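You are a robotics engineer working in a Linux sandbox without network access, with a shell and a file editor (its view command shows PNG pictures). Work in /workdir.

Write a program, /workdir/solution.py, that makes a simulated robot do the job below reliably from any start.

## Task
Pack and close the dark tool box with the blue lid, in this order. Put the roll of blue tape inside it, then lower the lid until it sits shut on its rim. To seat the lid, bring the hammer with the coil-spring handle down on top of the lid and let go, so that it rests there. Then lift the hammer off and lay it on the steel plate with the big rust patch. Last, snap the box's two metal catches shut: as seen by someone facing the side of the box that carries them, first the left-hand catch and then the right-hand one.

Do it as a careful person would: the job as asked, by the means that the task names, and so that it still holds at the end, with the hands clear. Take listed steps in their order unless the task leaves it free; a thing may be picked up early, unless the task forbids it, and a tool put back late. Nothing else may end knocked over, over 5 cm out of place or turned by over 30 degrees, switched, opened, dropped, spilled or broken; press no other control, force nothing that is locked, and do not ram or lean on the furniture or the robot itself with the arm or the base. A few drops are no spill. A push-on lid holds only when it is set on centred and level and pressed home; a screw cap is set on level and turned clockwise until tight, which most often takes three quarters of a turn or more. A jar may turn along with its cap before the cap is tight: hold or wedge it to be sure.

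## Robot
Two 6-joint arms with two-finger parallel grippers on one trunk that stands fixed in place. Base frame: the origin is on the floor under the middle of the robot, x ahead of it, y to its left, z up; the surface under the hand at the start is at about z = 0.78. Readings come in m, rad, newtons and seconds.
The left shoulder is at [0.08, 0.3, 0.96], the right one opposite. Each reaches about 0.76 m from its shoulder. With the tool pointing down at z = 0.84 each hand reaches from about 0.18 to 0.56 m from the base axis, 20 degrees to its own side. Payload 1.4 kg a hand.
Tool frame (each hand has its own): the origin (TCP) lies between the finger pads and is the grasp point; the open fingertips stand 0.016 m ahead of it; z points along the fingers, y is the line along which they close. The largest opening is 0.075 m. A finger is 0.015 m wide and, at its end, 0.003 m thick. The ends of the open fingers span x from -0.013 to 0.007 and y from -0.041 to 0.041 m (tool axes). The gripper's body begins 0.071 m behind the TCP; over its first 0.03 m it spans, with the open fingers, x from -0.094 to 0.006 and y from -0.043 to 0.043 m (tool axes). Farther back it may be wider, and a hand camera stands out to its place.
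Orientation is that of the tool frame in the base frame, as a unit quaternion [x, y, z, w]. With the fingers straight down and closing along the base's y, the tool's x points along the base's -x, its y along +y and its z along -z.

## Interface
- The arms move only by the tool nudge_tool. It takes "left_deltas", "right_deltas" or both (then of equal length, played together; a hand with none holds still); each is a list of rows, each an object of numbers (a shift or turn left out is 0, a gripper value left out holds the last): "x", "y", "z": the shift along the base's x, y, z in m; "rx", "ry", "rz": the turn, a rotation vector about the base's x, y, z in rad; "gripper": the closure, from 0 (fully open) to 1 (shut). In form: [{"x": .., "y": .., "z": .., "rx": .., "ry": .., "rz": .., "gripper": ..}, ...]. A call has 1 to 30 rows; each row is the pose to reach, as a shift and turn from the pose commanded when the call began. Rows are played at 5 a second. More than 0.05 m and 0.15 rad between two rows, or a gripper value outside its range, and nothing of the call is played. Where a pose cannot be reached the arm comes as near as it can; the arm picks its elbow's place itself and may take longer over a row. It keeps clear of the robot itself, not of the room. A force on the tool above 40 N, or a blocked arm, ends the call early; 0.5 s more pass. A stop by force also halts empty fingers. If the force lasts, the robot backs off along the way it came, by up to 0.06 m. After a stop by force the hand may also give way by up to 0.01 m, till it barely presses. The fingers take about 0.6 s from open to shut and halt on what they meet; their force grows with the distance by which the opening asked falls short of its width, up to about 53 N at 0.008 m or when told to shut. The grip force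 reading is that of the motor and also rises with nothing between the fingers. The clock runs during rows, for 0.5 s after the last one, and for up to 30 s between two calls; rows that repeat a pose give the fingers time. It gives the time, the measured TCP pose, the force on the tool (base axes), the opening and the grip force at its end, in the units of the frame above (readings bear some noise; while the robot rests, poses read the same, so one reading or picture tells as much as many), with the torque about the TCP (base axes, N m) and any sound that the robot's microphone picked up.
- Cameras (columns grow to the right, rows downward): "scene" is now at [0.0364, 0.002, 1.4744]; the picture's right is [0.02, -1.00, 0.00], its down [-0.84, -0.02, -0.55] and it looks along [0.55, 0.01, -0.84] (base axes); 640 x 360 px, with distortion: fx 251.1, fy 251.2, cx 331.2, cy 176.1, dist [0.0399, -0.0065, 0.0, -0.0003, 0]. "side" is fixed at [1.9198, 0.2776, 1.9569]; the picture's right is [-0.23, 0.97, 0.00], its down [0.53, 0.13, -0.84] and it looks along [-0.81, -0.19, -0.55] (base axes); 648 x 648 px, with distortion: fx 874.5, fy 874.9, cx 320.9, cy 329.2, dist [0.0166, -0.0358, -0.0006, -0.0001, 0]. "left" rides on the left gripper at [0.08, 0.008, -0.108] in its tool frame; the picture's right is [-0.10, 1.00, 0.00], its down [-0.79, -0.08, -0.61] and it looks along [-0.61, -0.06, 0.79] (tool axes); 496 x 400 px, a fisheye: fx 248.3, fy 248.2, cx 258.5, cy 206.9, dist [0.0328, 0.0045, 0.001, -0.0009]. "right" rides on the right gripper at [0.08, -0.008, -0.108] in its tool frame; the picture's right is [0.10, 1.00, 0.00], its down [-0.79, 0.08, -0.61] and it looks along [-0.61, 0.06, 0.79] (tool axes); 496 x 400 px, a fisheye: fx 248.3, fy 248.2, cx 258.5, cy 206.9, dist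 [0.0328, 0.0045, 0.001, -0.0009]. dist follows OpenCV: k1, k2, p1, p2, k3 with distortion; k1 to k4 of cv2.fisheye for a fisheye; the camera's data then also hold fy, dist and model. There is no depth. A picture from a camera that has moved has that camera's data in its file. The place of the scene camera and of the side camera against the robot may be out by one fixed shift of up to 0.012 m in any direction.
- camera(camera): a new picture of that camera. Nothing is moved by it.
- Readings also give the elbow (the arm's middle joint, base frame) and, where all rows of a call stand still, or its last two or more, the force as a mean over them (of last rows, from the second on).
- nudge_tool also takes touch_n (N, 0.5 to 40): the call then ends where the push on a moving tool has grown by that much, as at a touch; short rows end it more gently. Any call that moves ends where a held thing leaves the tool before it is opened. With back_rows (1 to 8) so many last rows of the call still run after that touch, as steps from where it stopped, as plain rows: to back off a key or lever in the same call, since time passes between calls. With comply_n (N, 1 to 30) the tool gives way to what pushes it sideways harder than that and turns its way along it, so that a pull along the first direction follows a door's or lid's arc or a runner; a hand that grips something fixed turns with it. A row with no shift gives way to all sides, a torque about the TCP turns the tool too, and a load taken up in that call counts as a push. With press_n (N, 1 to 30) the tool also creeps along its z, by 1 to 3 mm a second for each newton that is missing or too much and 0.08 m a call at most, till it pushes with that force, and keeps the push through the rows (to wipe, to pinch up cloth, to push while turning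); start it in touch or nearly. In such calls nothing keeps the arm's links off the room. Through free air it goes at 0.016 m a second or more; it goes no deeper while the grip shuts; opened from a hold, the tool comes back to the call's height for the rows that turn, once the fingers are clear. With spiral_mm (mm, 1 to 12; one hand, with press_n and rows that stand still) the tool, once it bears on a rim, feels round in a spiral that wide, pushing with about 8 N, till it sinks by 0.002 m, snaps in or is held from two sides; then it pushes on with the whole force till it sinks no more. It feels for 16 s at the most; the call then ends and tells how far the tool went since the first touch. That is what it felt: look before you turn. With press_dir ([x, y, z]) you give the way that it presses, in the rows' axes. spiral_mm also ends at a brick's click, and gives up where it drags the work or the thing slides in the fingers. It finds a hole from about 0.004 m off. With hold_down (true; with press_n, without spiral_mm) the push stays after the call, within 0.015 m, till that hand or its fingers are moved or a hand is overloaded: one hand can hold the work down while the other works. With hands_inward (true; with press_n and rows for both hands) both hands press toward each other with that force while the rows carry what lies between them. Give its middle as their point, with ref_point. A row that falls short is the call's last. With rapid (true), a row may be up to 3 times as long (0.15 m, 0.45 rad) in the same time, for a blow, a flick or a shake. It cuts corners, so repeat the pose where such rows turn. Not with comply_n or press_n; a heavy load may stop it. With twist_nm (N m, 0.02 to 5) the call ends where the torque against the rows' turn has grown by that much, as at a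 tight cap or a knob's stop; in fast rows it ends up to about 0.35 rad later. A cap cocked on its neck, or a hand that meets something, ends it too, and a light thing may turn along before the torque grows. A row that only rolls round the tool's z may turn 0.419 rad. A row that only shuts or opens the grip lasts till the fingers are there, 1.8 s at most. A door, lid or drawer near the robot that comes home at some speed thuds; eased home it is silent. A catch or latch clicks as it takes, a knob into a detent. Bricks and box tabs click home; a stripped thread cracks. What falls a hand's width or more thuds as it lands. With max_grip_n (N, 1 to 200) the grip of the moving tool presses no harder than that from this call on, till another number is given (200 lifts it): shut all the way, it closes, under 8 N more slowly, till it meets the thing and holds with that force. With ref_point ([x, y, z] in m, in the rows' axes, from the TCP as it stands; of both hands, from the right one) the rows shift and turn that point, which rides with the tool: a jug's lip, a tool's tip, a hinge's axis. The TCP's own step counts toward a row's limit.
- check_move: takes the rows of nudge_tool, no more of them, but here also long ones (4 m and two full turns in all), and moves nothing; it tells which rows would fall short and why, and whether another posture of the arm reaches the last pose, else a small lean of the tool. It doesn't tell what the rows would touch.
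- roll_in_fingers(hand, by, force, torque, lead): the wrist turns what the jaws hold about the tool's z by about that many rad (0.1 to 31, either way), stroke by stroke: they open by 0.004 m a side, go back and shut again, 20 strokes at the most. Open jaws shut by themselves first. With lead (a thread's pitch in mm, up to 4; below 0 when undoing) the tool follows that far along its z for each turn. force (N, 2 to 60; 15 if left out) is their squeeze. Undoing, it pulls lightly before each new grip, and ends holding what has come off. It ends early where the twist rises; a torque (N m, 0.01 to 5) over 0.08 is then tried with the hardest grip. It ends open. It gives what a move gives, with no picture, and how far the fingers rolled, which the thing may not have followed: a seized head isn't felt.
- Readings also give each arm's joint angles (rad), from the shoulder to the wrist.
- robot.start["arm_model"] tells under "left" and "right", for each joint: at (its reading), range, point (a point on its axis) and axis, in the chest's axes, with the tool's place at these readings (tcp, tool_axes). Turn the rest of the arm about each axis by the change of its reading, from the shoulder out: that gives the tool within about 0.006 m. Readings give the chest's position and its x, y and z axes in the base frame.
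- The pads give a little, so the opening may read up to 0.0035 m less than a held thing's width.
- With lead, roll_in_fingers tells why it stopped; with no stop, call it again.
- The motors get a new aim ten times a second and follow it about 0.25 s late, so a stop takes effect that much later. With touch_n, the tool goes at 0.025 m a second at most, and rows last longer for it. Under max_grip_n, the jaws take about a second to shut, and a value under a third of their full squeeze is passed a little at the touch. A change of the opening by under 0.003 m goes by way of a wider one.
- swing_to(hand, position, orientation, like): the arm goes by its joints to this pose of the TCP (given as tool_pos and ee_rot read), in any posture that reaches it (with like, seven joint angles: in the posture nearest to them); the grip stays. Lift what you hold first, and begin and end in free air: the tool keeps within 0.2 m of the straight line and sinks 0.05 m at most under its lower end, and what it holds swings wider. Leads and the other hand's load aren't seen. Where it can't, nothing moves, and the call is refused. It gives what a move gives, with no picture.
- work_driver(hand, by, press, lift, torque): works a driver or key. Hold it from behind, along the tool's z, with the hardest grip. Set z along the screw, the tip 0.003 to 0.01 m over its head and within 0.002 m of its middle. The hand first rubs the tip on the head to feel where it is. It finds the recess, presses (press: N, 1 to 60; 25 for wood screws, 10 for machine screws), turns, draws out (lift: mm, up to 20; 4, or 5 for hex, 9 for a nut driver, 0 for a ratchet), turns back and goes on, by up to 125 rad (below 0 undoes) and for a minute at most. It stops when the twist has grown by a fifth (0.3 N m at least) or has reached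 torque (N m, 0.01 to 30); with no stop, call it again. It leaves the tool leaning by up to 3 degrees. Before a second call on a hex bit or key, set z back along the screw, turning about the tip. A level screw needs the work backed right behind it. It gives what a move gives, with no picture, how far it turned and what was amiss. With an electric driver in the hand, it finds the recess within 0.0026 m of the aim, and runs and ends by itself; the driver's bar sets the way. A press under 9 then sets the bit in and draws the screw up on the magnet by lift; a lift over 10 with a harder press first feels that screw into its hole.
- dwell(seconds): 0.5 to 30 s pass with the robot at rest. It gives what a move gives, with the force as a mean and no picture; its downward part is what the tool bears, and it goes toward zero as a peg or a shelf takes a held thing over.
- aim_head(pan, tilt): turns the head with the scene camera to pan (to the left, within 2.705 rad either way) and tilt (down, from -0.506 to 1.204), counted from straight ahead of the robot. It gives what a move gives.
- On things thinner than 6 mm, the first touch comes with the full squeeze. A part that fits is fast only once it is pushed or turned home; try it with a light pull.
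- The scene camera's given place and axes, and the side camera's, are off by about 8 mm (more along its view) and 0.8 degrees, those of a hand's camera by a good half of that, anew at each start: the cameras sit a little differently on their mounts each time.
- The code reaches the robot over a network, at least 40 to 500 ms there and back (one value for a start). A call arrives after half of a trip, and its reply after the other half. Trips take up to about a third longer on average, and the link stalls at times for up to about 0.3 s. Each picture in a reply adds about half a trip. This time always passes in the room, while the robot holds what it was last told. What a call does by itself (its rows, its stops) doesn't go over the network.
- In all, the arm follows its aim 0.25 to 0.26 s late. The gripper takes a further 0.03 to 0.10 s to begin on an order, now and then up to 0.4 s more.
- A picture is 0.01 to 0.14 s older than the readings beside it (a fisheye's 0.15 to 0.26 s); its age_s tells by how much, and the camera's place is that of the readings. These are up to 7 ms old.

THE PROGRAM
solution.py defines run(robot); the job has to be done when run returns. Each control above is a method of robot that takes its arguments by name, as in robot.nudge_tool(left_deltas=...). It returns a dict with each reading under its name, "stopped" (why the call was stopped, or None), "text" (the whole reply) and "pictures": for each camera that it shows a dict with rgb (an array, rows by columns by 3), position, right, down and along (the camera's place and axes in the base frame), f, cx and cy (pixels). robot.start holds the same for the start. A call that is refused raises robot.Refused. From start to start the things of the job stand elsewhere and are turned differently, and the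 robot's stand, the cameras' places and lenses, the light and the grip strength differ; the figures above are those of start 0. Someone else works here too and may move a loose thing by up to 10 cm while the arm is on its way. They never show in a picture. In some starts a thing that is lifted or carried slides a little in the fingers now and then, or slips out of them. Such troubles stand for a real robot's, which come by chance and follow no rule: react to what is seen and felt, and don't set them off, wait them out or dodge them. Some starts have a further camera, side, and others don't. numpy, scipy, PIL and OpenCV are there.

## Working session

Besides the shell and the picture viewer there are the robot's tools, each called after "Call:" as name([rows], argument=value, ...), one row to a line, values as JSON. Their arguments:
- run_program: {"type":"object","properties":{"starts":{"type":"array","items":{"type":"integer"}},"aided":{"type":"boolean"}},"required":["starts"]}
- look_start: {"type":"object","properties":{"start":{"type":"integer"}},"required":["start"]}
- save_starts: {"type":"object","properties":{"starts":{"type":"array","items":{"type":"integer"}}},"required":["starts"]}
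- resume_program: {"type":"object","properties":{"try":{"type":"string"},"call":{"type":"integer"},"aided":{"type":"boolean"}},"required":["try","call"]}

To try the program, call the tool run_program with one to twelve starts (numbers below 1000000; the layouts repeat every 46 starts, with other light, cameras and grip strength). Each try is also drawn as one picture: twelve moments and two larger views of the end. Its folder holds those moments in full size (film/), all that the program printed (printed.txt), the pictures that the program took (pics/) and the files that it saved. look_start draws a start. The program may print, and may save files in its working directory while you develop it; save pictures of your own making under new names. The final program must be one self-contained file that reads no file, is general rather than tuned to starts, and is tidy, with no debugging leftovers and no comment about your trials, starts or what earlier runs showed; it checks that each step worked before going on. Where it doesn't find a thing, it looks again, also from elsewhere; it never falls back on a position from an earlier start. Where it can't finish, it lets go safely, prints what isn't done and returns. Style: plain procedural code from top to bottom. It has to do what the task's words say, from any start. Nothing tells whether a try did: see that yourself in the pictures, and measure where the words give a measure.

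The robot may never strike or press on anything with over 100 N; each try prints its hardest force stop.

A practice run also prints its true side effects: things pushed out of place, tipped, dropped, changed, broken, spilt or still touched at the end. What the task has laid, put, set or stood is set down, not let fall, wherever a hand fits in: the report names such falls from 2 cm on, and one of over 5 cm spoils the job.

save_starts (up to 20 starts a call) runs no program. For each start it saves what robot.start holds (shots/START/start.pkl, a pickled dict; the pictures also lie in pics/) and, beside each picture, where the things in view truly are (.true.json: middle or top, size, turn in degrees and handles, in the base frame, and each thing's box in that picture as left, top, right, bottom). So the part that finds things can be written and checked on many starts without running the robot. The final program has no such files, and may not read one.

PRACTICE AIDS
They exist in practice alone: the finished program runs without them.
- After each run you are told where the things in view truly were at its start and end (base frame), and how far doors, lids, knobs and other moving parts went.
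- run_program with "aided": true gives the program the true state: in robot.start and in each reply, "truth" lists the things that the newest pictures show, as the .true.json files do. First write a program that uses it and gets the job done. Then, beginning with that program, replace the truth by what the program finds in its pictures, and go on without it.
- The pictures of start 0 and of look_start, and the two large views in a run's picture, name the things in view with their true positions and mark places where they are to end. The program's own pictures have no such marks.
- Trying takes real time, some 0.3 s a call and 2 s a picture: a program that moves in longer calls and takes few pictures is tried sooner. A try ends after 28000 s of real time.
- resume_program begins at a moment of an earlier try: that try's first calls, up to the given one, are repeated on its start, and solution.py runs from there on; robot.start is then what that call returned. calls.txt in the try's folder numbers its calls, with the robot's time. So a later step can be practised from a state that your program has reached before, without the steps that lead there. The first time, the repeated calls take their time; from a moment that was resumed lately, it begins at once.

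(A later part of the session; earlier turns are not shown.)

```bash
cd /workdir; ls; ls dev dev/src runs; cat dev/build.sh; cat dev/src/10_head.py dev/src/20_arm.py
```

```text
__pycache__
dev
pics
runs
shots
solution.py
start0
dev:
build.sh
devwrap.py
exp1.py
exp_common.py
lib.py
m0.png
m1.png
mont.py
src
summ.py
t_arm.py
t_box.py
t_geo.py
viz.py

dev/src:
10_head.py
20_arm.py
30_pictures.py
50_motion.py

runs:
004_start19
005_start19
006_start8
#!/bin/bash
# build.sh [extra files...]
cd /workdir; cat dev/src/*.py "$@" > solution.py; python3 -m py_compile solution.py
"""Pack the tool box, shut its lid, seat the lid with the hammer, lay the hammer on the rusty plate, snap the catches.

A thing's pose is (x, y, z, yaw) in the base frame, z being the height of what it stands on. The box's own x runs along
its length, away from the robot, and its y points to the side with the catches. All that is known of the room is kept
in one dict, `w`.
"""
import itertools

import cv2
import numpy as np
from scipy.spatial import ConvexHull
from scipy.spatial.transform import Rotation

# The things of the job, in m and rad.
BENCH = 0.78
BOX_HALF = np.array([0.199, 0.102])
BOX_HEIGHT = 0.123
BOX_FLOOR = 0.004
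HINGE = np.array([0.0, -0.106, 0.124])
LID_OPEN = np.radians(105)
LID_HEIGHT, LID_BEVEL = 0.054, 0.006
HANDLE = np.array([0.0, 0.106, 0.069])            # middle of the carrying bar, from the hinge
HANDLE_HALF = np.array([0.07, 0.01, 0.0055])
CATCH_PIVOTS = {"left": np.array([0.112, 0.111, 0.102]), "right": np.array([-0.112, 0.111, 0.102])}
CATCH_LENGTH, CATCH_WIDTH = 0.046, 0.04
TAPE_OUTER, TAPE_INNER, TAPE_HEIGHT = 0.056, 0.038, 0.025
HEAD_AT, HEAD_HALF, HEAD_RADIUS = 0.133, 0.066, 0.009    # along the hammer from its middle, towards the head
COIL_FROM, COIL_TO, COIL_RADIUS = -0.142, -0.008, 0.0145
SHAFT_RADIUS, SHAFT_HEIGHT = 0.005, 0.011
BALANCE_AT = 0.055
PLATE_HALF, PLATE_HEIGHT = np.array([0.08, 0.06]), 0.008

# The robot.
HANDS = ("left", "right")
ARM_ROOT = {"left": np.array([0.06, 0.3, 0.96]), "right": np.array([0.06, -0.3, 0.96])}
ROOT_OFFSET, UPPER_ARM, FOREARM, FOREARM_KINK, WRIST_LINK, PALM, CRANK = 0.02, 0.264, 0.2523, 0.24, 0.074, 0.1663, 0.044
JOINT_LOW = np.array([-2.5, -1.53, 0.0, -1.536, -1.53, -2.06])
JOINT_HIGH = np.array([2.5, 2.05, 3.05, 1.536, 1.53, 2.06])
FULL_OPENING = 0.075
FINGERTIP = 0.016
FINGER_CORNERS = [(0.005, 0.001, 0.016), (-0.01, 0.001, 0.016), (0.005, 0.0, -0.07), (0.005, 0.026, -0.066),
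                  (-0.09, 0.0, -0.066), (-0.09, 0.024, -0.066)]

X, Y, Z = np.eye(3)
DOWN = np.diag([-1.0, 1.0, -1.0])                 # the tool with its fingers down and its camera towards -x


class Unfinished(Exception):
    """A step can't be done."""


# ---------------------------------------------------------------- geometry

def turn(axis, angle):
    """Rotation matrices about one axis of the frame (0, 1 or 2), for any shape of angle."""
    angle = np.asarray(angle, float)
    i, j = (axis + 1) % 3, (axis + 2) % 3
    rot = np.zeros(angle.shape + (3, 3))
    rot[..., axis, axis] = 1
    rot[..., i, i] = rot[..., j, j] = np.cos(angle)
    rot[..., j, i] = np.sin(angle)
    rot[..., i, j] = -np.sin(angle)
    return rot


def apply(rot, vector):
    return np.einsum("...ij,...j->...i", rot, vector)


def to_base(pose, point):
    """A point of a thing's own frame, in the base frame."""
    return pose[..., :3] + apply(turn(2, pose[..., 3]), point)


def to_own(pose, point):
    return apply(turn(2, -pose[..., 3]), point - pose[..., :3])


def on_lid(angle, point):
    """A point of the lid (counted from the hinge), in the box's frame."""
    return HINGE + apply(turn(0, angle), point)


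def length(vector):
    return np.sqrt(np.einsum("...i,...i->...", vector, vector))


def unit(vector):
    return vector / (length(vector)[..., None] + 1e-12)


def excess(value):
    return np.maximum(value, 0)


def wrap(angle):
    return (angle + np.pi) % (2 * np.pi) - np.pi


def stack(*parts):
    return np.stack(np.broadcast_arrays(*parts), -1).astype(float)


def minimise(cost, low, high, size=60, rounds=40, first=600, guess=None):
    """Differential evolution within bounds; cost maps rows of parameters to their costs. Gives the best row and cost."""
    rng = np.random.default_rng(0)
    low, high = np.asarray(low, float), np.asarray(high, float)
    rows = rng.uniform(low, high, (first, len(low)))
    if guess is not None:
        rows[0] = np.clip(guess, low, high)
    costs = np.concatenate([cost(rows[i:i + 300]) for i in range(0, first, 300)])
    keep = np.argsort(costs)[:size]
    rows, costs = rows[keep], costs[keep]
    for _ in range(rounds):
        leaders = np.argsort(costs)[rng.integers(0, max(size // 6, 2), size)]
        step = rng.uniform(0.35, 0.85, (size, 1))
        trial = rows + step * (rows[leaders] - rows + rows[rng.permutation(size)] - rows[rng.permutation(size)])
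        trial = np.clip(np.where(rng.random(rows.shape) < 0.9, trial, rows), low, high)
        new = cost(trial)
        better = new < costs
        rows[better], costs[better] = trial[better], new[better]
    return rows[costs.argmin()], costs.min()


# ---------------------------------------------------------------- the arms

def arm_frames(hand, q):
    """Places of the joints and pose of the tool for joint angles q, which are counted alike for both arms."""
    out = stack(np.cos(q[..., 0]), np.sin(q[..., 0]), 0)
    side = stack(-np.sin(q[..., 0]), np.cos(q[..., 0]), 0)

    def heading(angle):
        return np.sin(angle)[..., None] * out + np.cos(angle)[..., None] * Z

    pitch = np.cumsum(q[..., 1:4], -1)
    shoulder = ARM_ROOT[hand] + ROOT_OFFSET * out
    elbow = shoulder + UPPER_ARM * heading(pitch[..., 0])
    knuckle = elbow + FOREARM * heading(pitch[..., 1] - FOREARM_KINK)
    wrist = knuckle + WRIST_LINK * heading(pitch[..., 2])
    outer = heading(pitch[..., 2] - np.pi / 2)
    along = np.cos(q[..., 4:5]) * heading(pitch[..., 2]) + np.sin(q[..., 4:5]) * side
    rot = np.stack([-outer, np.cross(outer, along), along], -1) @ turn(2, q[..., 5])
    tcp = wrist + apply(rot, np.array([CRANK, 0, PALM]))
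    return {"shoulder": shoulder, "elbow": elbow, "crest": elbow + 0.06 * heading(pitch[..., 1] - np.pi / 2),
            "knuckle": knuckle, "wrist": wrist, "motor": wrist + 0.065 * outer, "tcp": tcp, "rot": rot}


def joint_angles(hand, tcp, rot):
    """Joint angles for poses of the tool, and the reach that the arm has to spare there (below 0: too far)."""
    wrist = tcp - apply(rot, np.array([CRANK, 0, PALM])) - ARM_ROOT[hand]
    swing = np.arctan2(wrist[..., 1], wrist[..., 0])
    local = turn(2, -swing) @ rot
    yaw = np.arcsin(np.clip(local[..., 1, 2], -1, 1))
    pitch = np.arctan2(local[..., 0, 2], local[..., 2, 2]) % (2 * np.pi)
    inner = stack(np.cos(pitch), 0, -np.sin(pitch))
    roll = np.arctan2(-np.sum(local[..., 1] * inner, -1), np.sum(local[..., 0] * inner, -1))
    out = np.hypot(wrist[..., 0], wrist[..., 1]) - ROOT_OFFSET - WRIST_LINK * np.sin(pitch)
    up = wrist[..., 2] - WRIST_LINK * np.cos(pitch)
    span = np.hypot(out, up)
    bend = np.arccos(np.clip((span ** 2 - UPPER_ARM ** 2 - FOREARM ** 2) / (2 * UPPER_ARM * FOREARM), -1, 1))
    lift = np.arctan2(out, up) - np.arctan2(FOREARM * np.sin(bend), UPPER_ARM + FOREARM * np.cos(bend))
    elbow = bend + FOREARM_KINK
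    return stack(swing, lift, elbow, pitch - lift - elbow, yaw, roll), UPPER_ARM + FOREARM - span


def finger_balls(opening):
    """The two fingers as balls (x, y, z, radius) in the tool's frame."""
    one = np.array([[-0.003, 0.001, 0.009, 0.007], [-0.008, 0.002, -0.007, 0.010], [-0.004, 0.006, -0.03, 0.011],
                    [-0.028, 0.003, -0.028, 0.009], [-0.005, 0.011, -0.058, 0.013], [-0.033, 0.011, -0.056, 0.013],
                    [-0.058, 0.010, -0.058, 0.012], [-0.086, 0.011, -0.067, 0.012]]) + [0, opening / 2, 0, 0]
    return np.vstack([one, one * [1, -1, 1, 1]])


def tool_balls(opening):
    """Fingers, the gripper's body, and the camera on its stalk."""
    plate = [[x, y, -0.086, 0.017] for x in (-0.008, -0.044, -0.08) for y in (-0.029, 0.029)]
    barrel = [[-CRANK, 0, -0.115, 0.031], [-CRANK, 0, -0.148, 0.031], [-0.086, 0, -0.112, 0.02]]
    camera = [[0.087, 0, -0.117, 0.022], [0.05, 0, -0.12, 0.012], [0.015, 0, -0.12, 0.012]]
    return np.vstack([finger_balls(opening), plate, barrel, camera])


def arm_balls(hand, q, balls):
    """Centres and radii of the whole arm as balls: first those that ride with the tool, then the links."""
    f = arm_frames(hand, q)
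    tool = f["tcp"][..., None, :] + balls[:, :3] @ np.swapaxes(f["rot"], -1, -2)
    links = [f["wrist"], f["motor"], f["knuckle"], f["elbow"], f["crest"]]
    links += [f["crest"] + k * (f["knuckle"] - f["crest"]) for k in (0.2, 0.4, 0.6, 0.8)]
    links += [f["shoulder"] + k * (f["elbow"] - f["shoulder"]) for k in (0.4, 0.6, 0.8)]
    radii = np.r_[balls[:, 3], 0.038, 0.046, 0.042, 0.046, [0.04] * 8]
    return np.concatenate([tool, np.stack(links, -2)], -2), radii


def tool_pose(w, hand):
    reading = w["reading"]
    return np.array(reading[hand + "_tool_pos"]), Rotation.from_quat(reading[hand + "_ee_rot"]).as_matrix()


def joints_now(w, hand):
    swing, lift, _, elbow, pitch, yaw, roll = w["reading"][hand + "_joint angles"]
    mirror = -1 if hand == "left" else 1
    return np.array([mirror * swing, lift, elbow, pitch, mirror * (np.pi / 2 - yaw), mirror * roll])


def opening_now(w, hand):
    return w["reading"][hand + "_width"]
```

```bash
cd /workdir; cat dev/src/30_pictures.py dev/src/50_motion.py
```

```text
# ---------------------------------------------------------------- pictures

def project(pic, points):
    """Pixels of points in the base frame; what lies too far off the axis is put outside the picture."""
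    local = (points - pic["position"]) @ np.stack([pic["right"], pic["down"], pic["along"]], -1)
    x, y, z = local[..., 0], local[..., 1], local[..., 2]
    k, off = pic["dist"], np.hypot(x, y) + 1e-9
    if pic["model"] == "fisheye":
        angle = np.minimum(np.arctan2(off, z), 1.7)
        sq = angle * angle
        radius = angle * (1 + sq * (k[0] + sq * (k[1] + sq * (k[2] + sq * k[3]))))
    else:
        slope = np.minimum(off / np.maximum(z, 1e-6), 2.6)
        sq = slope * slope
        radius = slope * (1 + sq * (k[0] + sq * (k[1] + sq * k[4])))
    return np.stack([pic["cx"] + pic["f"] * radius * x / off, pic["cy"] + pic["fy"] * radius * y / off], -1)


def sample(image, pixels):
    """Values of an image at pixels of any shape; 0 outside."""
    grid = pixels.reshape(-1, pixels.shape[-2], 2).astype(np.float32)
    return cv2.remap(image, grid, None, cv2.INTER_LINEAR).reshape(pixels.shape[:-1] + image.shape[2:])


def cover(pic, mask, centres, radii):
    """Blank the hull of some balls out of a mask."""
    ray = unit(centres - pic["position"])
    across = unit(np.cross(ray, pic["down"] + 0.01))
    angle = np.linspace(0, 2 * np.pi, 10, endpoint=False)[:, None, None]
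    rim = centres + radii[:, None] * (np.cos(angle) * across + np.sin(angle) * np.cross(ray, across))
    ahead = ray @ pic["along"] > 0.1
    if ahead.any():
        cv2.fillConvexPoly(mask, cv2.convexHull(project(pic, rim[:, ahead]).reshape(-1, 2).astype(np.int32)), 0)


def prepare(w, name, pic):
    """Add to a picture its cues (log of brightness, blueness, redness) and the mask of what the robot leaves free."""
    pic = dict(pic, name=name, pivot=tool_pose(w, name)[0] if name in HANDS else pic["position"])
    rgb = pic["rgb"].astype(np.float32)
    free = np.full(rgb.shape[:2], 1, np.uint8)
    if pic["model"] == "fisheye":
        rows, cols = np.indices(free.shape)
        free[np.hypot(cols - pic["cx"], rows - pic["cy"]) > 1.06 * pic["f"]] = 0
    for hand in HANDS:
        centres, radii = arm_balls(hand, joints_now(w, hand), tool_balls(opening_now(w, hand)))
        if hand == name:
            tcp, rot = tool_pose(w, hand)
            half = opening_now(w, hand) / 2
            finger = np.array([[x, half + y, z] for x, y, z in FINGER_CORNERS])
            body = np.array([[x, y, z] for x in (0.006, -0.09) for y in (-0.046, 0.046) for z in (-0.064, -0.16)])
            for part in (finger, finger * [1, -1, 1], body):
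                cover(pic, free, tcp + part @ rot.T, np.full(len(part), 0.0045))
        else:
            for group in (range(25), range(25, 28), [23, 28, 29, 30], [30, 31, 32, 33], [31, 37, 38, 39]):
                cover(pic, free, centres[group], radii[group] + 0.008)
    red, green, blue = np.log(cv2.GaussianBlur(rgb, (0, 0), 0.8) + 6).transpose(2, 0, 1)
    pic["cues"] = np.dstack([np.log(rgb.mean(2) + 6), blue - red, red - green])
    pic["free"] = free.astype(np.float32)
    return pic


def look(w, name):
    return prepare(w, name, w["robot"].camera(camera=name)["pictures"][name])


def slab(half, rings, corner):
    """Vertices of a rounded rectangular solid; rings lists (height, inset)."""
    angles = np.radians(np.arange(0, 360, 90)[:, None] + [0, 45, 90])
    signs = np.array([[1, 1], [-1, 1], [-1, -1], [1, -1]])[:, None]
    return np.vstack([np.c_[(signs * (half - inset - corner) + corner * stack(np.cos(angles), np.sin(angles)))
                            .reshape(-1, 2), np.full(12, height)] for height, inset in rings])


def hidden(eye, points, vertices):
    """Which points lie behind a convex solid, seen from the eye."""
    planes = ConvexHull(vertices).equations
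    start = planes[:, :3] @ eye + planes[:, 3] + 0.001
    rate = (points - eye) @ planes[:, :3].T
    cross = -start / np.where(np.abs(rate) < 1e-9, 1e-9, rate)
    enter = np.where(rate < 0, cross, 0).max(-1)
    leave = np.where(rate >= 0, cross, 1).min(-1)
    return enter < np.minimum(leave, 0.99)


def strew(eye, starts, ends, middle, contrast, step):
    """Points along lines, a set angle apart from the eye. Rows: point, outward direction, expected outward contrast."""
    rows = [np.zeros((0, 9))]
    for a, b in zip(starts, ends):
        outward = unit(np.cross(a - eye, b - eye))
        outward = outward * np.sign(outward @ (a - middle))
        count = round(length(unit(a - eye) - unit(b - eye)) / step)
        points = a + (np.arange(count)[:, None] + 0.5) / max(count, 1) * (b - a)
        rows.append(np.c_[points, np.tile(np.r_[outward, contrast], (count, 1))])
    return np.vstack(rows)


def outline(eye, vertices, contrast, step):
    """Edge rows round a convex solid as the eye sees it."""
    hull = ConvexHull(vertices)
    facing = hull.equations[:, :3] @ eye + hull.equations[:, 3] > 0
    face, corner = np.nonzero(facing[:, None] & ~facing[hull.neighbors])
    starts, ends = (vertices[hull.simplices[face, (corner + k) % 3]] for k in (1, 2))
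    return strew(eye, starts, ends, vertices.mean(0), contrast, step)


def visible(eye, edges, solids):
    for vertices in solids:
        edges = edges[~hidden(eye, edges[:, :3], vertices)]
    return edges


def place_in_view(pic, pose, points, change):
    """Pixels of a thing's points when its pose (x, y, yaw) and the camera's (height, turn) are changed."""
    rot = Rotation.from_rotvec(-change[:, 4:]).as_matrix()
    origin = pose[:3] + change[:, :3] * [1, 1, -1] - pic["pivot"]
    own = points @ np.swapaxes(rot @ turn(2, pose[3] + change[:, 3]), -1, -2)
    return project(pic, own + (apply(rot, origin) + pic["pivot"])[:, None])


def fit_edges(pic, pose, edges_of, shift, twist, blurs=(4, 2, 1.1)):
    """Fit a thing's edges to a picture, letting the camera be somewhat off too.

    shift and twist tell how well the pose is known. Gives the pose, its share of edges that are met, and the change.
    From a hand's camera the pose is the one that the hand must aim for, so its height takes up the hand's own error.
    """
    lean = 0.045 if pic["name"] in HANDS else 0.01
    doubt = np.array([shift, shift, 0.006, twist, lean, lean, lean])
    change, reach, score = np.zeros(7), 2.5 * doubt, 0.0
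    for blur in blurs:
        seen = pose + change[:4] * [1, 1, -1, 1]
        eye = pic["pivot"] + Rotation.from_rotvec(change[4:]).apply(pic["position"] - pic["pivot"])
        edges = edges_of(to_own(seen, eye), 5 / pic["f"])
        here = place_in_view(pic, pose, edges[:, :3], change[None])[0]
        normal = unit(place_in_view(pic, pose, edges[:, :3] + 0.001 * edges[:, 3:6], change[None])[0] - here)
        keep = sample(pic["free"], here) > 0.9
        if keep.sum() < 15:
            return pose, 0.0, change
        edges, normal = edges[keep], normal[keep]
        weight = cv2.GaussianBlur(pic["free"], (0, 0), blur)[..., None] + 1e-3
        smooth = cv2.GaussianBlur(pic["cues"][..., :2] * pic["free"][..., None], (0, 0), blur) / weight
        slopes = np.dstack([np.gradient(smooth, axis=1), np.gradient(smooth, axis=0)])
        slopes = (slopes * 2.5 * blur * pic["free"][..., None]).astype(np.float32)
        mix = np.c_[normal[:, :1] * edges[:, 6:8], normal[:, 1:] * edges[:, 6:8]]

        def support(changes):
            step = np.einsum("nki,ki->nk", sample(slopes, place_in_view(pic, pose, edges[:, :3], changes)), mix)
            step = np.maximum(step, -edges[:, 8] * step)
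            return step / np.sqrt(step * step + 0.3 ** 2)

        def cost(changes):
            return -support(changes).sum(-1) * 150 / max(len(edges), 100) + 0.5 * np.sum((changes / doubt) ** 2, -1)

        change, fit_edges.cost = minimise(cost, change - reach, change + reach, 50, 40, guess=change)
        reach = np.minimum(reach, [0.015, 0.015, 0.008, 0.06, 0.04, 0.04, 0.04])
        score = float(np.mean(support(change[None]) > 0.35))
    found = pose + change[:4] * [1, 1, -1 if pic["name"] in HANDS else 0, 1]
    return found, score, change


# ---------------------------------------------------------------- the box in a picture

def body_solid():
    return slab(BOX_HALF, [(0.0, 0.003), (0.005, 0.0), (BOX_HEIGHT, 0.0)], 0.012)


def lid_solid(angle):
    return on_lid(angle, slab(BOX_HALF, [(0.0, 0.0), (LID_HEIGHT - LID_BEVEL, 0.0), (LID_HEIGHT, LID_BEVEL)], 0.012) + [0, 0.106, 0])


def handle_solid(angle):
    return on_lid(angle, HANDLE + slab(HANDLE_HALF[:2], [(-HANDLE_HALF[2], 0), (HANDLE_HALF[2], 0)], 0.002))


def catch_solid(side, angle):
    flap = slab(np.array([CATCH_WIDTH, CATCH_LENGTH]) / 2, [(-0.006, 0), (-0.001, 0)], 0.001) + [0, CATCH_LENGTH / 2, 0]
    return CATCH_PIVOTS[side] + flap @ turn(0, np.pi / 2 - angle).T


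def box_edges(eye, step, lid):
    """The box's edges: its dark body against brighter things, its blue lid against less blue ones."""
    body, top = body_solid(), lid_solid(lid)
    parts = [visible(eye, outline(eye, body, [1, 0, 0.5], step), [top]),
             visible(eye, outline(eye, top, [0, -1, -1], step), [body]),
             visible(eye, outline(eye, top, [0.7, 0, 1], 2 * step), [body]),
             visible(eye, outline(eye, handle_solid(lid), [0, 1, 0], step), [body, top])]
    if lid < 0.1:
        ring = top[:12]
        seam = strew(eye, ring, np.roll(ring, 1, 0), top.mean(0), [0, -1, -1], step)
        parts.append(visible(eye, seam, [top]))
    return np.vstack(parts)


def fit_box(pic, pose, lid, shift=0.02, twist=0.04):
    return fit_edges(pic, pose, lambda eye, step: box_edges(eye, step, lid), shift, twist)


# ---------------------------------------------------------------- keeping clear

def block(pose, middle, half, rot=np.eye(3)):
    """An obstacle given in a thing's own frame, as (centre, axes, half size) in the base frame."""
    return to_base(pose, np.asarray(middle, float)), turn(2, pose[3]) @ rot, np.asarray(half, float)


def box_blocks(w, lid):
    """The box with its lid at an angle (None leaves the lid out), hollow while it is open, and its catches."""
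    pose, (long, wide), high = w["box"], BOX_HALF + 0.002, BOX_HEIGHT / 2
    if lid is not None and lid > 1.0:
        blocks = [block(pose, [side * (long - 0.002), 0, high], [0.002, wide, high]) for side in (-1, 1)]
        blocks += [block(pose, [0, side * (wide - 0.002), high], [long, 0.002, high]) for side in (-1, 1)]
    else:
        blocks = [block(pose, [0, 0, high], [long, wide, high])]
    if lid is not None:
        blocks.append(block(pose, on_lid(lid, [0, 0.106, LID_HEIGHT / 2]), [long, wide, LID_HEIGHT / 2], turn(0, lid)))
        blocks.append(block(pose, on_lid(lid, HANDLE - [0, 0, 0.005]), [0.082, 0.01, 0.011], turn(0, lid)))
    for side in w["open catches"]:
        blocks.append(block(pose, CATCH_PIVOTS[side] + [0, 0.02, -0.002], [CATCH_WIDTH / 2, 0.026, 0.006]))
    return blocks


def hammer_blocks(pose):
    return [block(pose, [0, 0, COIL_RADIUS], [0.142, COIL_RADIUS, COIL_RADIUS]),
            block(pose, [HEAD_AT, 0, HEAD_RADIUS], [HEAD_RADIUS, HEAD_HALF, HEAD_RADIUS])]


def obstacles(w, without=()):
    """All that the arms must keep clear of, but for the bench top."""
    blocks = [block(np.zeros(4), [0.04, 0, 0.85], [0.12, 0.42, 0.042]), block(np.zeros(4), [-0.04, 0, 1.2], [0.03, 0.03, 0.35])]
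    if "box" not in without:
        blocks += box_blocks(w, w["lid"])
    if w.get("tape") is not None and "tape" not in without:
        blocks.append(block(w["tape"], [0, 0, TAPE_HEIGHT / 2], [0.05, 0.05, TAPE_HEIGHT / 2]))
    if w.get("hammer") is not None and "hammer" not in without:
        blocks += hammer_blocks(w["hammer"])
    return blocks


def distance_to(blocks, points):
    """Signed distance from points to the nearest block."""
    flat = np.ascontiguousarray(points.reshape(-1, 3).T, np.float32)
    nearest = np.full(flat.shape[1], 9, np.float32)
    for centre, axes, half in blocks:
        out = np.abs(axes.T.astype(np.float32) @ flat - (centre @ axes).astype(np.float32)[:, None])
        out -= half.astype(np.float32)[:, None]
        beyond = excess(out)
        nearest = np.minimum(nearest, np.sqrt((beyond * beyond).sum(0)) + np.minimum(out.max(0), 0))
    return nearest.reshape(points.shape[:-1])


def room(hand, q, balls, blocks, floor=BENCH):
    """The free distance round each ball of an arm."""
    centres, radii = arm_balls(hand, q, balls)
    return np.minimum(distance_to(blocks, centres), centres[..., 2] - floor) - radii


def joint_strain(q, slack=0.06):
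    return np.sum(excess(JOINT_LOW + slack - q) + excess(q - JOINT_HIGH + slack), -1)


def awkwardness(hand, tcp, rot, balls, blocks, spare=0.012):
    """About 0 where the arm takes a pose with reach and room to spare, and over 1 where that is in doubt.

    The nearer a part is to the fingertips, the better its place is known and the less room it needs.
    """
    q, left = joint_angles(hand, tcp, rot)
    free = room(hand, q, balls, blocks)
    wanted = np.r_[np.clip(0.25 * length(balls[:, :3]) - 0.012, -0.008, 0.02), np.full(12, 0.025)]
    lacking = np.max(wanted - free, -1)
    return (100 * excess(lacking) + 0.1 * np.exp(np.minimum(lacking, 0) / 0.01) + 12 * joint_strain(q)
            + 100 * excess(spare - left) + 0.1 * np.exp(-excess(left - spare) / 0.015))


def plan_path(hand, start, goal, balls, blocks):
    """A smooth way in joint angles that stays clear of the obstacles and above the clutter on the bench."""
    t = (1 - np.cos(np.linspace(0, np.pi, 28)))[:, None] / 2
    ends = room(hand, np.array([start, goal]), balls, blocks, BENCH + 0.025)

    def curve(bends, t):
        first, second = bends[:, None, :6], bends[:, None, 6:]
        return start + t * (goal - start) + 6.75 * t * (1 - t) * ((1 - t) * first + t * second)

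    def lack(q):
        tcp = arm_frames(hand, q)["tcp"]
        wanted = np.minimum(ends[0] - 0.003 + 0.2 * length(tcp - tcp[:, :1])[..., None],
                            ends[1] - 0.003 + 0.2 * length(tcp - tcp[:, -1:])[..., None])
        short = np.minimum(wanted, 0.03) - room(hand, q, balls, blocks, BENCH + 0.025)
        allowed = np.maximum(joint_strain(start, 0.03), joint_strain(goal, 0.03))
        straight = excess(min(start[2], goal[2], 0.5) - q[..., 2])
        return excess(short.max(-1)) + 0.1 * (excess(joint_strain(q, 0.03) - allowed) + straight)

    def cost(bends):
        q = curve(bends, t)
        short = lack(q)
        return length(np.diff(q, axis=1) * [2, 2, 1.5, 1, 1, 0.7]).sum(-1) + 200 * short.max(-1) + 15 * short.sum(-1)

    bends = np.zeros(12)
    for width in (0.45, 1.0):
        if lack(curve(bends[None], t)).max() > (0.002 if width < 1 else 0.008):
            bends = minimise(cost, np.full(12, -width), np.full(12, width), 50, 50, 300, guess=bends)[0]
    if lack(curve(bends[None], t)).max() > 0.02:
        raise Unfinished("no clear way for the %s hand" % hand)
    return curve(bends[None], np.linspace(0, 1, 120)[:, None])[0]


# ---------------------------------------------------------------- moving

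def nudge(w, hand, rows, **options):
    w["reading"] = w["robot"].nudge_tool(**{hand + "_deltas": rows}, **options)
    return w["reading"]["stopped"]


def follow(w, hand, tcps, rots, speed=0.2, **options):
    """Play a path of tool poses that begins where the hand is, easing in and out. Gives the reason for a stop, if any."""
    turns = Rotation.from_matrix(rots[1:] @ np.swapaxes(rots[:-1], 1, 2))
    pace = np.maximum(length(np.diff(tcps, axis=0)) / (speed / 5), turns.magnitude() / min(speed * 0.6, 0.125))
    ticks = np.r_[0, np.cumsum(pace + 1e-9)]
    steps = np.ones(int(ticks[-1]) + 3)
    steps[[0, -1]] = 0.4
    where = np.interp(np.cumsum(steps) / steps.sum() * ticks[-1], ticks, np.arange(len(ticks)))
    index = np.minimum(where.astype(int), len(tcps) - 2)
    part = (where - index)[:, None]
    points = tcps[index] + part * (tcps[index + 1] - tcps[index])
    poses = Rotation.from_rotvec(part * turns[index].as_rotvec()) * Rotation.from_matrix(rots[index])
    origin, facing = tcps[0], Rotation.from_matrix(rots[0])
    for chunk in np.array_split(np.arange(len(points)), (len(points) + 23) // 24):
        deltas = np.c_[points[chunk] - origin, (poses[chunk] * facing.inv()).as_rotvec()]
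        stopped = nudge(w, hand, [dict(zip(("x", "y", "z", "rx", "ry", "rz"), row)) for row in deltas.tolist()], **options)
        if stopped:
            return stopped
        origin, facing = points[chunk[-1]], poses[chunk[-1]]
    return None


def slide(w, hand, tcp, rot=None, speed=0.1, **options):
    """Move the tool in a straight line."""
    here, facing = tool_pose(w, hand)
    return follow(w, hand, np.array([here, tcp]), np.array([facing, facing if rot is None else rot]), speed, **options)


def grip(w, hand, opening, **options):
    """Move the fingers to an opening and give the one that they reach."""
    nudge(w, hand, [{"gripper": float(np.clip(1 - opening / FULL_OPENING, 0, 1))}], **options)
    return opening_now(w, hand)


def travel(w, hand, goal, load=np.zeros((0, 4)), without=(), speed=0.22):
    """Take an arm to joint angles by a clear way. Gives the reason for a stop, if any."""
    balls = np.vstack([tool_balls(opening_now(w, hand)), load])
    goal = np.clip(goal, JOINT_LOW + 0.02, JOINT_HIGH - 0.02)
    f = arm_frames(hand, plan_path(hand, joints_now(w, hand), goal, balls, obstacles(w, without)))
    return follow(w, hand, f["tcp"], f["rot"], speed)


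def go(w, hand, tcp, rot, **options):
    return travel(w, hand, joint_angles(hand, tcp, rot)[0], **options)


def park(w, hand):
    """Draw an arm back to its own side, high above the bench and out of the head camera's way."""
    goal = np.array([0.95 if hand == "left" else -0.95, -0.25, 1.9, 1.05, 0.0, 0.0])
    if np.abs(joints_now(w, hand) - goal).max() > 0.1:
        travel(w, hand, goal)
```

```bash
cd /workdir; cat dev/lib.py dev/viz.py dev/devwrap.py dev/exp_common.py dev/exp1.py dev/mont.py dev/summ.py
```

```text
import json,pickle,glob,numpy as np,cv2
from scipy.spatial.transform import Rotation as Rot
def truth(s):
    T={}
    for f in sorted(glob.glob(f'/workdir/shots/{s}/pics/*.true.json')):
        for t in json.load(open(f))['things']: T.setdefault(t['name'],t)
    return T
def start(s): return pickle.load(open(f'/workdir/shots/{s}/start.pkl','rb'))
def project(c,P):
    P=np.asarray(P,float); d=P-np.asarray(c['position'])
    x=d@np.asarray(c['right']);y=d@np.asarray(c['down']);z=d@np.asarray(c['along'])
    k=c['dist']
    if c['model']=='fisheye':
        r=np.hypot(x,y)+1e-12; t=np.arctan2(r,z);t2=t*t
        s=t*(1+t2*(k[0]+t2*(k[1]+t2*(k[2]+t2*k[3]))))/r; a=x*s;b=y*s
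    else:
        x=x/z;y=y/z;r2=x*x+y*y;s=1+r2*(k[0]+r2*(k[1]+r2*k[4]))
        a=x*s+2*k[2]*x*y+k[3]*(r2+2*x*x);b=y*s+k[2]*(r2+2*y*y)+2*k[3]*x*y
    return np.stack([c['f']*a+c['cx'],c['fy']*b+c['cy']],-1)
def loadpic(path):
    c=json.load(open(path.replace('.png','.json')))
    c['rgb']=cv2.imread(path)[:,:,::-1].copy()
    for k in ('position','right','down','along','dist'): c[k]=np.array(c[k])
    return c
def rect(c,o,e1,e2,r1,r2,res,grid=0.02,g=0.7):
    a=np.arange(r1[0],r1[1],res);b=np.arange(r2[1],r2[0],-res)
    A,B=np.meshgrid(a,b)
    uv=project(c,np.asarray(o)+A[...,None]*np.asarray(e1)+B[...,None]*np.asarray(e2)).astype(np.float32)
    im=cv2.remap(np.ascontiguousarray(c['rgb'][:,:,::-1]),uv[...,0],uv[...,1],cv2.INTER_CUBIC)
    im=np.clip(255*(im/255.)**g,0,255).astype(np.uint8)
    if grid:
        for x in np.arange(np.ceil(r1[0]/grid),r1[1]/grid):
            for y in np.arange(np.ceil(r2[0]/grid),r2[1]/grid):
                cv2.circle(im,(int(round((x*grid-r1[0])/res)),int(round((r2[1]-y*grid)/res))),3 if (x%5==0 and y%5==0) else 1,(0,0,255) if x==0 or y==0 else (0,255,255),-1)
    return im
def boxframe(T):
    b=T['tool box'];y=np.radians(b['yaw']+180)
    l=T['tool box lid']
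    d=np.array(b['centre'][:2])-np.array(l['pivot'][:2])
    if 'left tool box catch' in T and 'right tool box catch' in T:
        d=np.array(T['left tool box catch']['pivot'])-np.array(T['right tool box catch']['pivot']); y=np.arctan2(d[1],d[0])
    return np.array([b['centre'][0],b['centre'][1],0]),np.array([np.cos(y),np.sin(y),0]),np.array([-np.sin(y),np.cos(y),0])
def tile(ims,cols):
    h=max(i.shape[0] for i in ims);w=max(i.shape[1] for i in ims)
    ims=[cv2.copyMakeBorder(i,0,h-i.shape[0],0,w-i.shape[1],0) for i in ims]
    while len(ims)%cols: ims.append(np.zeros_like(ims[0]))
    return np.vstack([np.hstack(ims[i:i+cols]) for i in range(0,len(ims),cols)])
from scipy.optimize import least_squares
import itertools
def moved_cam(c,x,about=None):
    R=Rot.from_rotvec(x[3:6]).as_matrix();c=dict(c)
    p=np.array(c['position']);a=p if about is None else np.array(about)
    c['position']=a+R@(p-a)+x[:3]
    for k in ('right','down','along'): c[k]=R@np.array(c[k])
    return c
def corners(t):
    y=np.radians(t['yaw']);R=Rot.from_euler('z',y).as_matrix()
    return np.array(t['centre'])+(np.array(list(itertools.product((-.5,.5),repeat=3)))*t['size'])@R.T
def truecam(c,things,about=None,verbose=False):
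    ts=[t for t in things if 'box' in t and 'size' in t and t['tilt'] in (0,1,2,180)]
    if len(ts)<2: return None
    C=[corners(t) for t in ts];B=np.array([t['box'] for t in ts],float)
    h,w=c['rgb'].shape[:2]
    ok=(B>[-50,-50,-50,-50])&(B<[w+50,h+50,w+50,h+50])
    def res(x):
        cc=moved_cam(c,x,about);r=[]
        for k in C:
            uv=project(cc,k);r.append(np.r_[uv.min(0),uv.max(0)])
        return np.r_[((np.array(r)-B)*ok).ravel()/0.5,x[:3]/0.01,x[3:]/0.05]
    s=least_squares(res,np.zeros(6),loss='soft_l1')
    if verbose: print([t['name'] for t in ts],np.round(s.fun[:-6].reshape(-1,4)*0.5,1))
    return moved_cam(c,s.x,about),s.x,np.median(np.abs(s.fun[:-6]))*0.5,len(ts)
def loadsrc(g,*skip):
    for f in sorted(glob.glob('/workdir/dev/src/*.py')):
        exec(compile(open(f).read(),f,'exec'),g)
def tpose(T,name):
    if name=='tool box':
        o,U,V=boxframe(T);return np.array([o[0],o[1],0.78,np.arctan2(U[1],U[0])])
    t=T[name];return np.array([t['centre'][0],t['centre'][1],0.78,np.radians(t['yaw'])])
def draw_fit(pic,pose,change,edges_of,k=1.5,g=0.7,mask=True):
    im=np.clip(255*(pic['rgb'][:,:,::-1]/255.)**g,0,255).astype(np.uint8)
    if mask:
        cs,_=cv2.findContours(pic['free'].astype(np.uint8),cv2.RETR_LIST,cv2.CHAIN_APPROX_NONE);im=np.ascontiguousarray(im);cv2.drawContours(im,cs,-1,(255,0,255),1)
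    im=cv2.resize(im,None,fx=k,fy=k,interpolation=cv2.INTER_CUBIC)
    seen=pose+change[:4]*[1,1,-1,1]
    eye=pic['pivot']+Rotation.from_rotvec(change[4:]).apply(pic['position']-pic['pivot'])
    e=edges_of(to_own(seen,eye),5/pic['f'])
    for p in place_in_view(pic,pose,e[:,:3],change[None])[0]:
        cv2.circle(im,(int((p[0]+.5)*k),int((p[1]+.5)*k)),1,(0,255,0),-1)
    return im
def label(im,t):
    cv2.putText(im,t,(3,16),0,0.55,(0,255,255),1);return im
def run_pics(path):
    "yield (index, w, pic, truth) for each picture of a logged run"
    log=pickle.load(open(path+'/log.pkl','rb'));w={};T={}
    for i,(n,k,r) in enumerate(log):
        if r is None: continue
        if 'left_tool_pos' in r: w['reading']=r
        for t in r.get('truth',[]): T[t['name']]=t
        if n=='camera' and k['camera']!='side':
            p=dict(r['pictures'][k['camera']])
            if p.get('rgb') is None: p['rgb']=cv2.imdecode(p['png'],1)
            yield i,w,prepare(w,k['camera'],p),dict(T)

# ---------------------------------------------------------------- DEV
import pickle as _pk
class _Rec:
    def __init__(s,robot): s.r=robot;s.start=robot.start;s.Refused=robot.Refused;s.log=[];s.T={};s.add('start',{},robot.start)
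    def add(s,n,k,r):
        for t in r.get('truth',[]): s.T[t['name']]=t
        r=dict(r)
        if r.get('pictures'):
            r['pictures']={c:dict(p,rgb=None,png=cv2.imencode('.png',p['rgb'])[1]) for c,p in r['pictures'].items()}
        r.pop('arm_model',None)
        s.log.append((n,k,r))
    def __getattr__(s,n):
        def f(**k):
            r=getattr(s.r,n)(**k);s.add(n,k,r)
            extra={x:r[x] for x in r if x not in s.start and x not in ('taken','truth') and 'joints allow' not in x and 'mean force' not in x}
            if r.get('stopped') or extra: print('   #%d'%(len(s.log)-1),n,r.get('stopped'),extra)
            return r
        return f
    def save(s): _pk.dump(s.log,open('log.pkl','wb'))
_run=run
def run(robot):
    np.set_printoptions(precision=3,suppress=True,linewidth=160)
    rec=_Rec(robot)
    try: _run(rec)
    finally: rec.save()
def tbox(T):
    d=np.array(T['left tool box catch']['pivot'])-np.array(T['right tool box catch']['pivot'])
    return np.array([*T['tool box']['centre'][:2],BENCH,np.arctan2(d[1],d[0])])
def show(w,hand,tag,target=None):
    r=w['reading'];p=np.array(r[hand+'_tool_pos'])
    print(tag,'t',r['time'],'own',to_own(w['box'],p),'err',None if target is None else (p-target)*1000,'F',r[hand+'_contact_force'],'w',r[hand+'_width'],r[hand+'_finger_force'])
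def tell(w,cam='side'):
    w['robot'].camera(camera=cam);T=w['robot'].T
    print('   truth',[T[k]['now'] for k in ('tool box lid','left tool box catch','right tool box catch')],T['tool box']['centre'],T['tool box']['yaw'])
def run(robot):
    w={'robot':robot,'reading':robot.start,'box':tbox(robot.T),'lid':LID_OPEN,'open catches':['left','right']}
    park(w,'left');park(w,'right');tell(w,'scene')
    # stiffness against the bench
    grip(w,'left',0.0)
    p=np.array([0.4,0.33,0.83]);go(w,'left',p,DOWN);show(w,'left','hover',p)
    s=slide(w,'left',p-[0,0,0.05],touch_n=5);show(w,'left','touch');print(w['reading']['text'][:300])
    for i in range(5):
        nudge(w,'left',[{'z':-0.004}]);show(w,'left','press')
    nudge(w,'left',[{'z':0.03},{'z':0.06}]);show(w,'left','up')
    park(w,'left')
    # push the lid
    grip(w,'right',0.0)
    b=w['box'];B=turn(2,b[3])
    def pose(a,n=0.0):
        return to_base(b,on_lid(a,np.array([-0.15,0.15,LID_HEIGHT+0.012+n]))),B@turn(0,0.75*a)@turn(1,-0.6)@DOWN
    go(w,'right',*pose(LID_OPEN,0.04));tell(w)
    slide(w,'right',*pose(LID_OPEN))
    last=LID_OPEN
    for a in np.radians([95,85,75,65,55,40]):
        ps=[pose(x) for x in np.linspace(last,a,5)];last=a
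        follow(w,'right',np.array([x[0] for x in ps]),np.array([x[1] for x in ps]),0.05);show(w,'right','lid %d'%np.degrees(a),ps[-1][0])
        w['reading']=robot.dwell(seconds=1);tell(w)
import sys,cv2,numpy as np
# mont.py out cols scale gamma files...
out,cols,sc,g=sys.argv[1],int(sys.argv[2]),float(sys.argv[3]),float(sys.argv[4])
ims=[]
for f in sys.argv[5:]:
    im=cv2.imread(f)
    im=np.clip(255*(im/255.)**g,0,255).astype(np.uint8)
    im=cv2.resize(im,None,fx=sc,fy=sc,interpolation=cv2.INTER_CUBIC if sc>1 else cv2.INTER_AREA)
    cv2.putText(im,'/'.join(f.split('/')[-3::2])[-28:],(3,14),0,0.5,(0,255,255),1)
    ims.append(im)
h=max(i.shape[0] for i in ims);w=max(i.shape[1] for i in ims)
ims=[cv2.copyMakeBorder(i,0,h-i.shape[0],0,w-i.shape[1],0) for i in ims]
while len(ims)%cols: ims.append(np.zeros_like(ims[0]))
cv2.imwrite(out,np.vstack([np.hstack(ims[i:i+cols]) for i in range(0,len(ims),cols)]))
import json,pickle,glob,os
for s in range(60):
    T={}
    for f in glob.glob(f'shots/{s}/pics/*.true.json'):
        for t in json.load(open(f))['things']: T.setdefault(t['name'],t)
    d=pickle.load(open(f'shots/{s}/start.pkl','rb'))
    def g(n):
        t=T.get(n)
        return '-' if t is None else f"{t['centre'][0]:.3f},{t['centre'][1]:.3f},{t['centre'][2]:.3f} y{t.get('yaw',t.get('now')):.0f}"
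    print(s,'|box',g('tool box'),'|lid',T['tool box lid']['now'],'|tape',g('masking tape'),'|ham',g('chipping hammer'),'|pl',g('rusty base plate'),'|',''.join(k[0:2] for k in d['pictures']), d['left_tool_pos'][:2], d['right_tool_pos'][:2])
```

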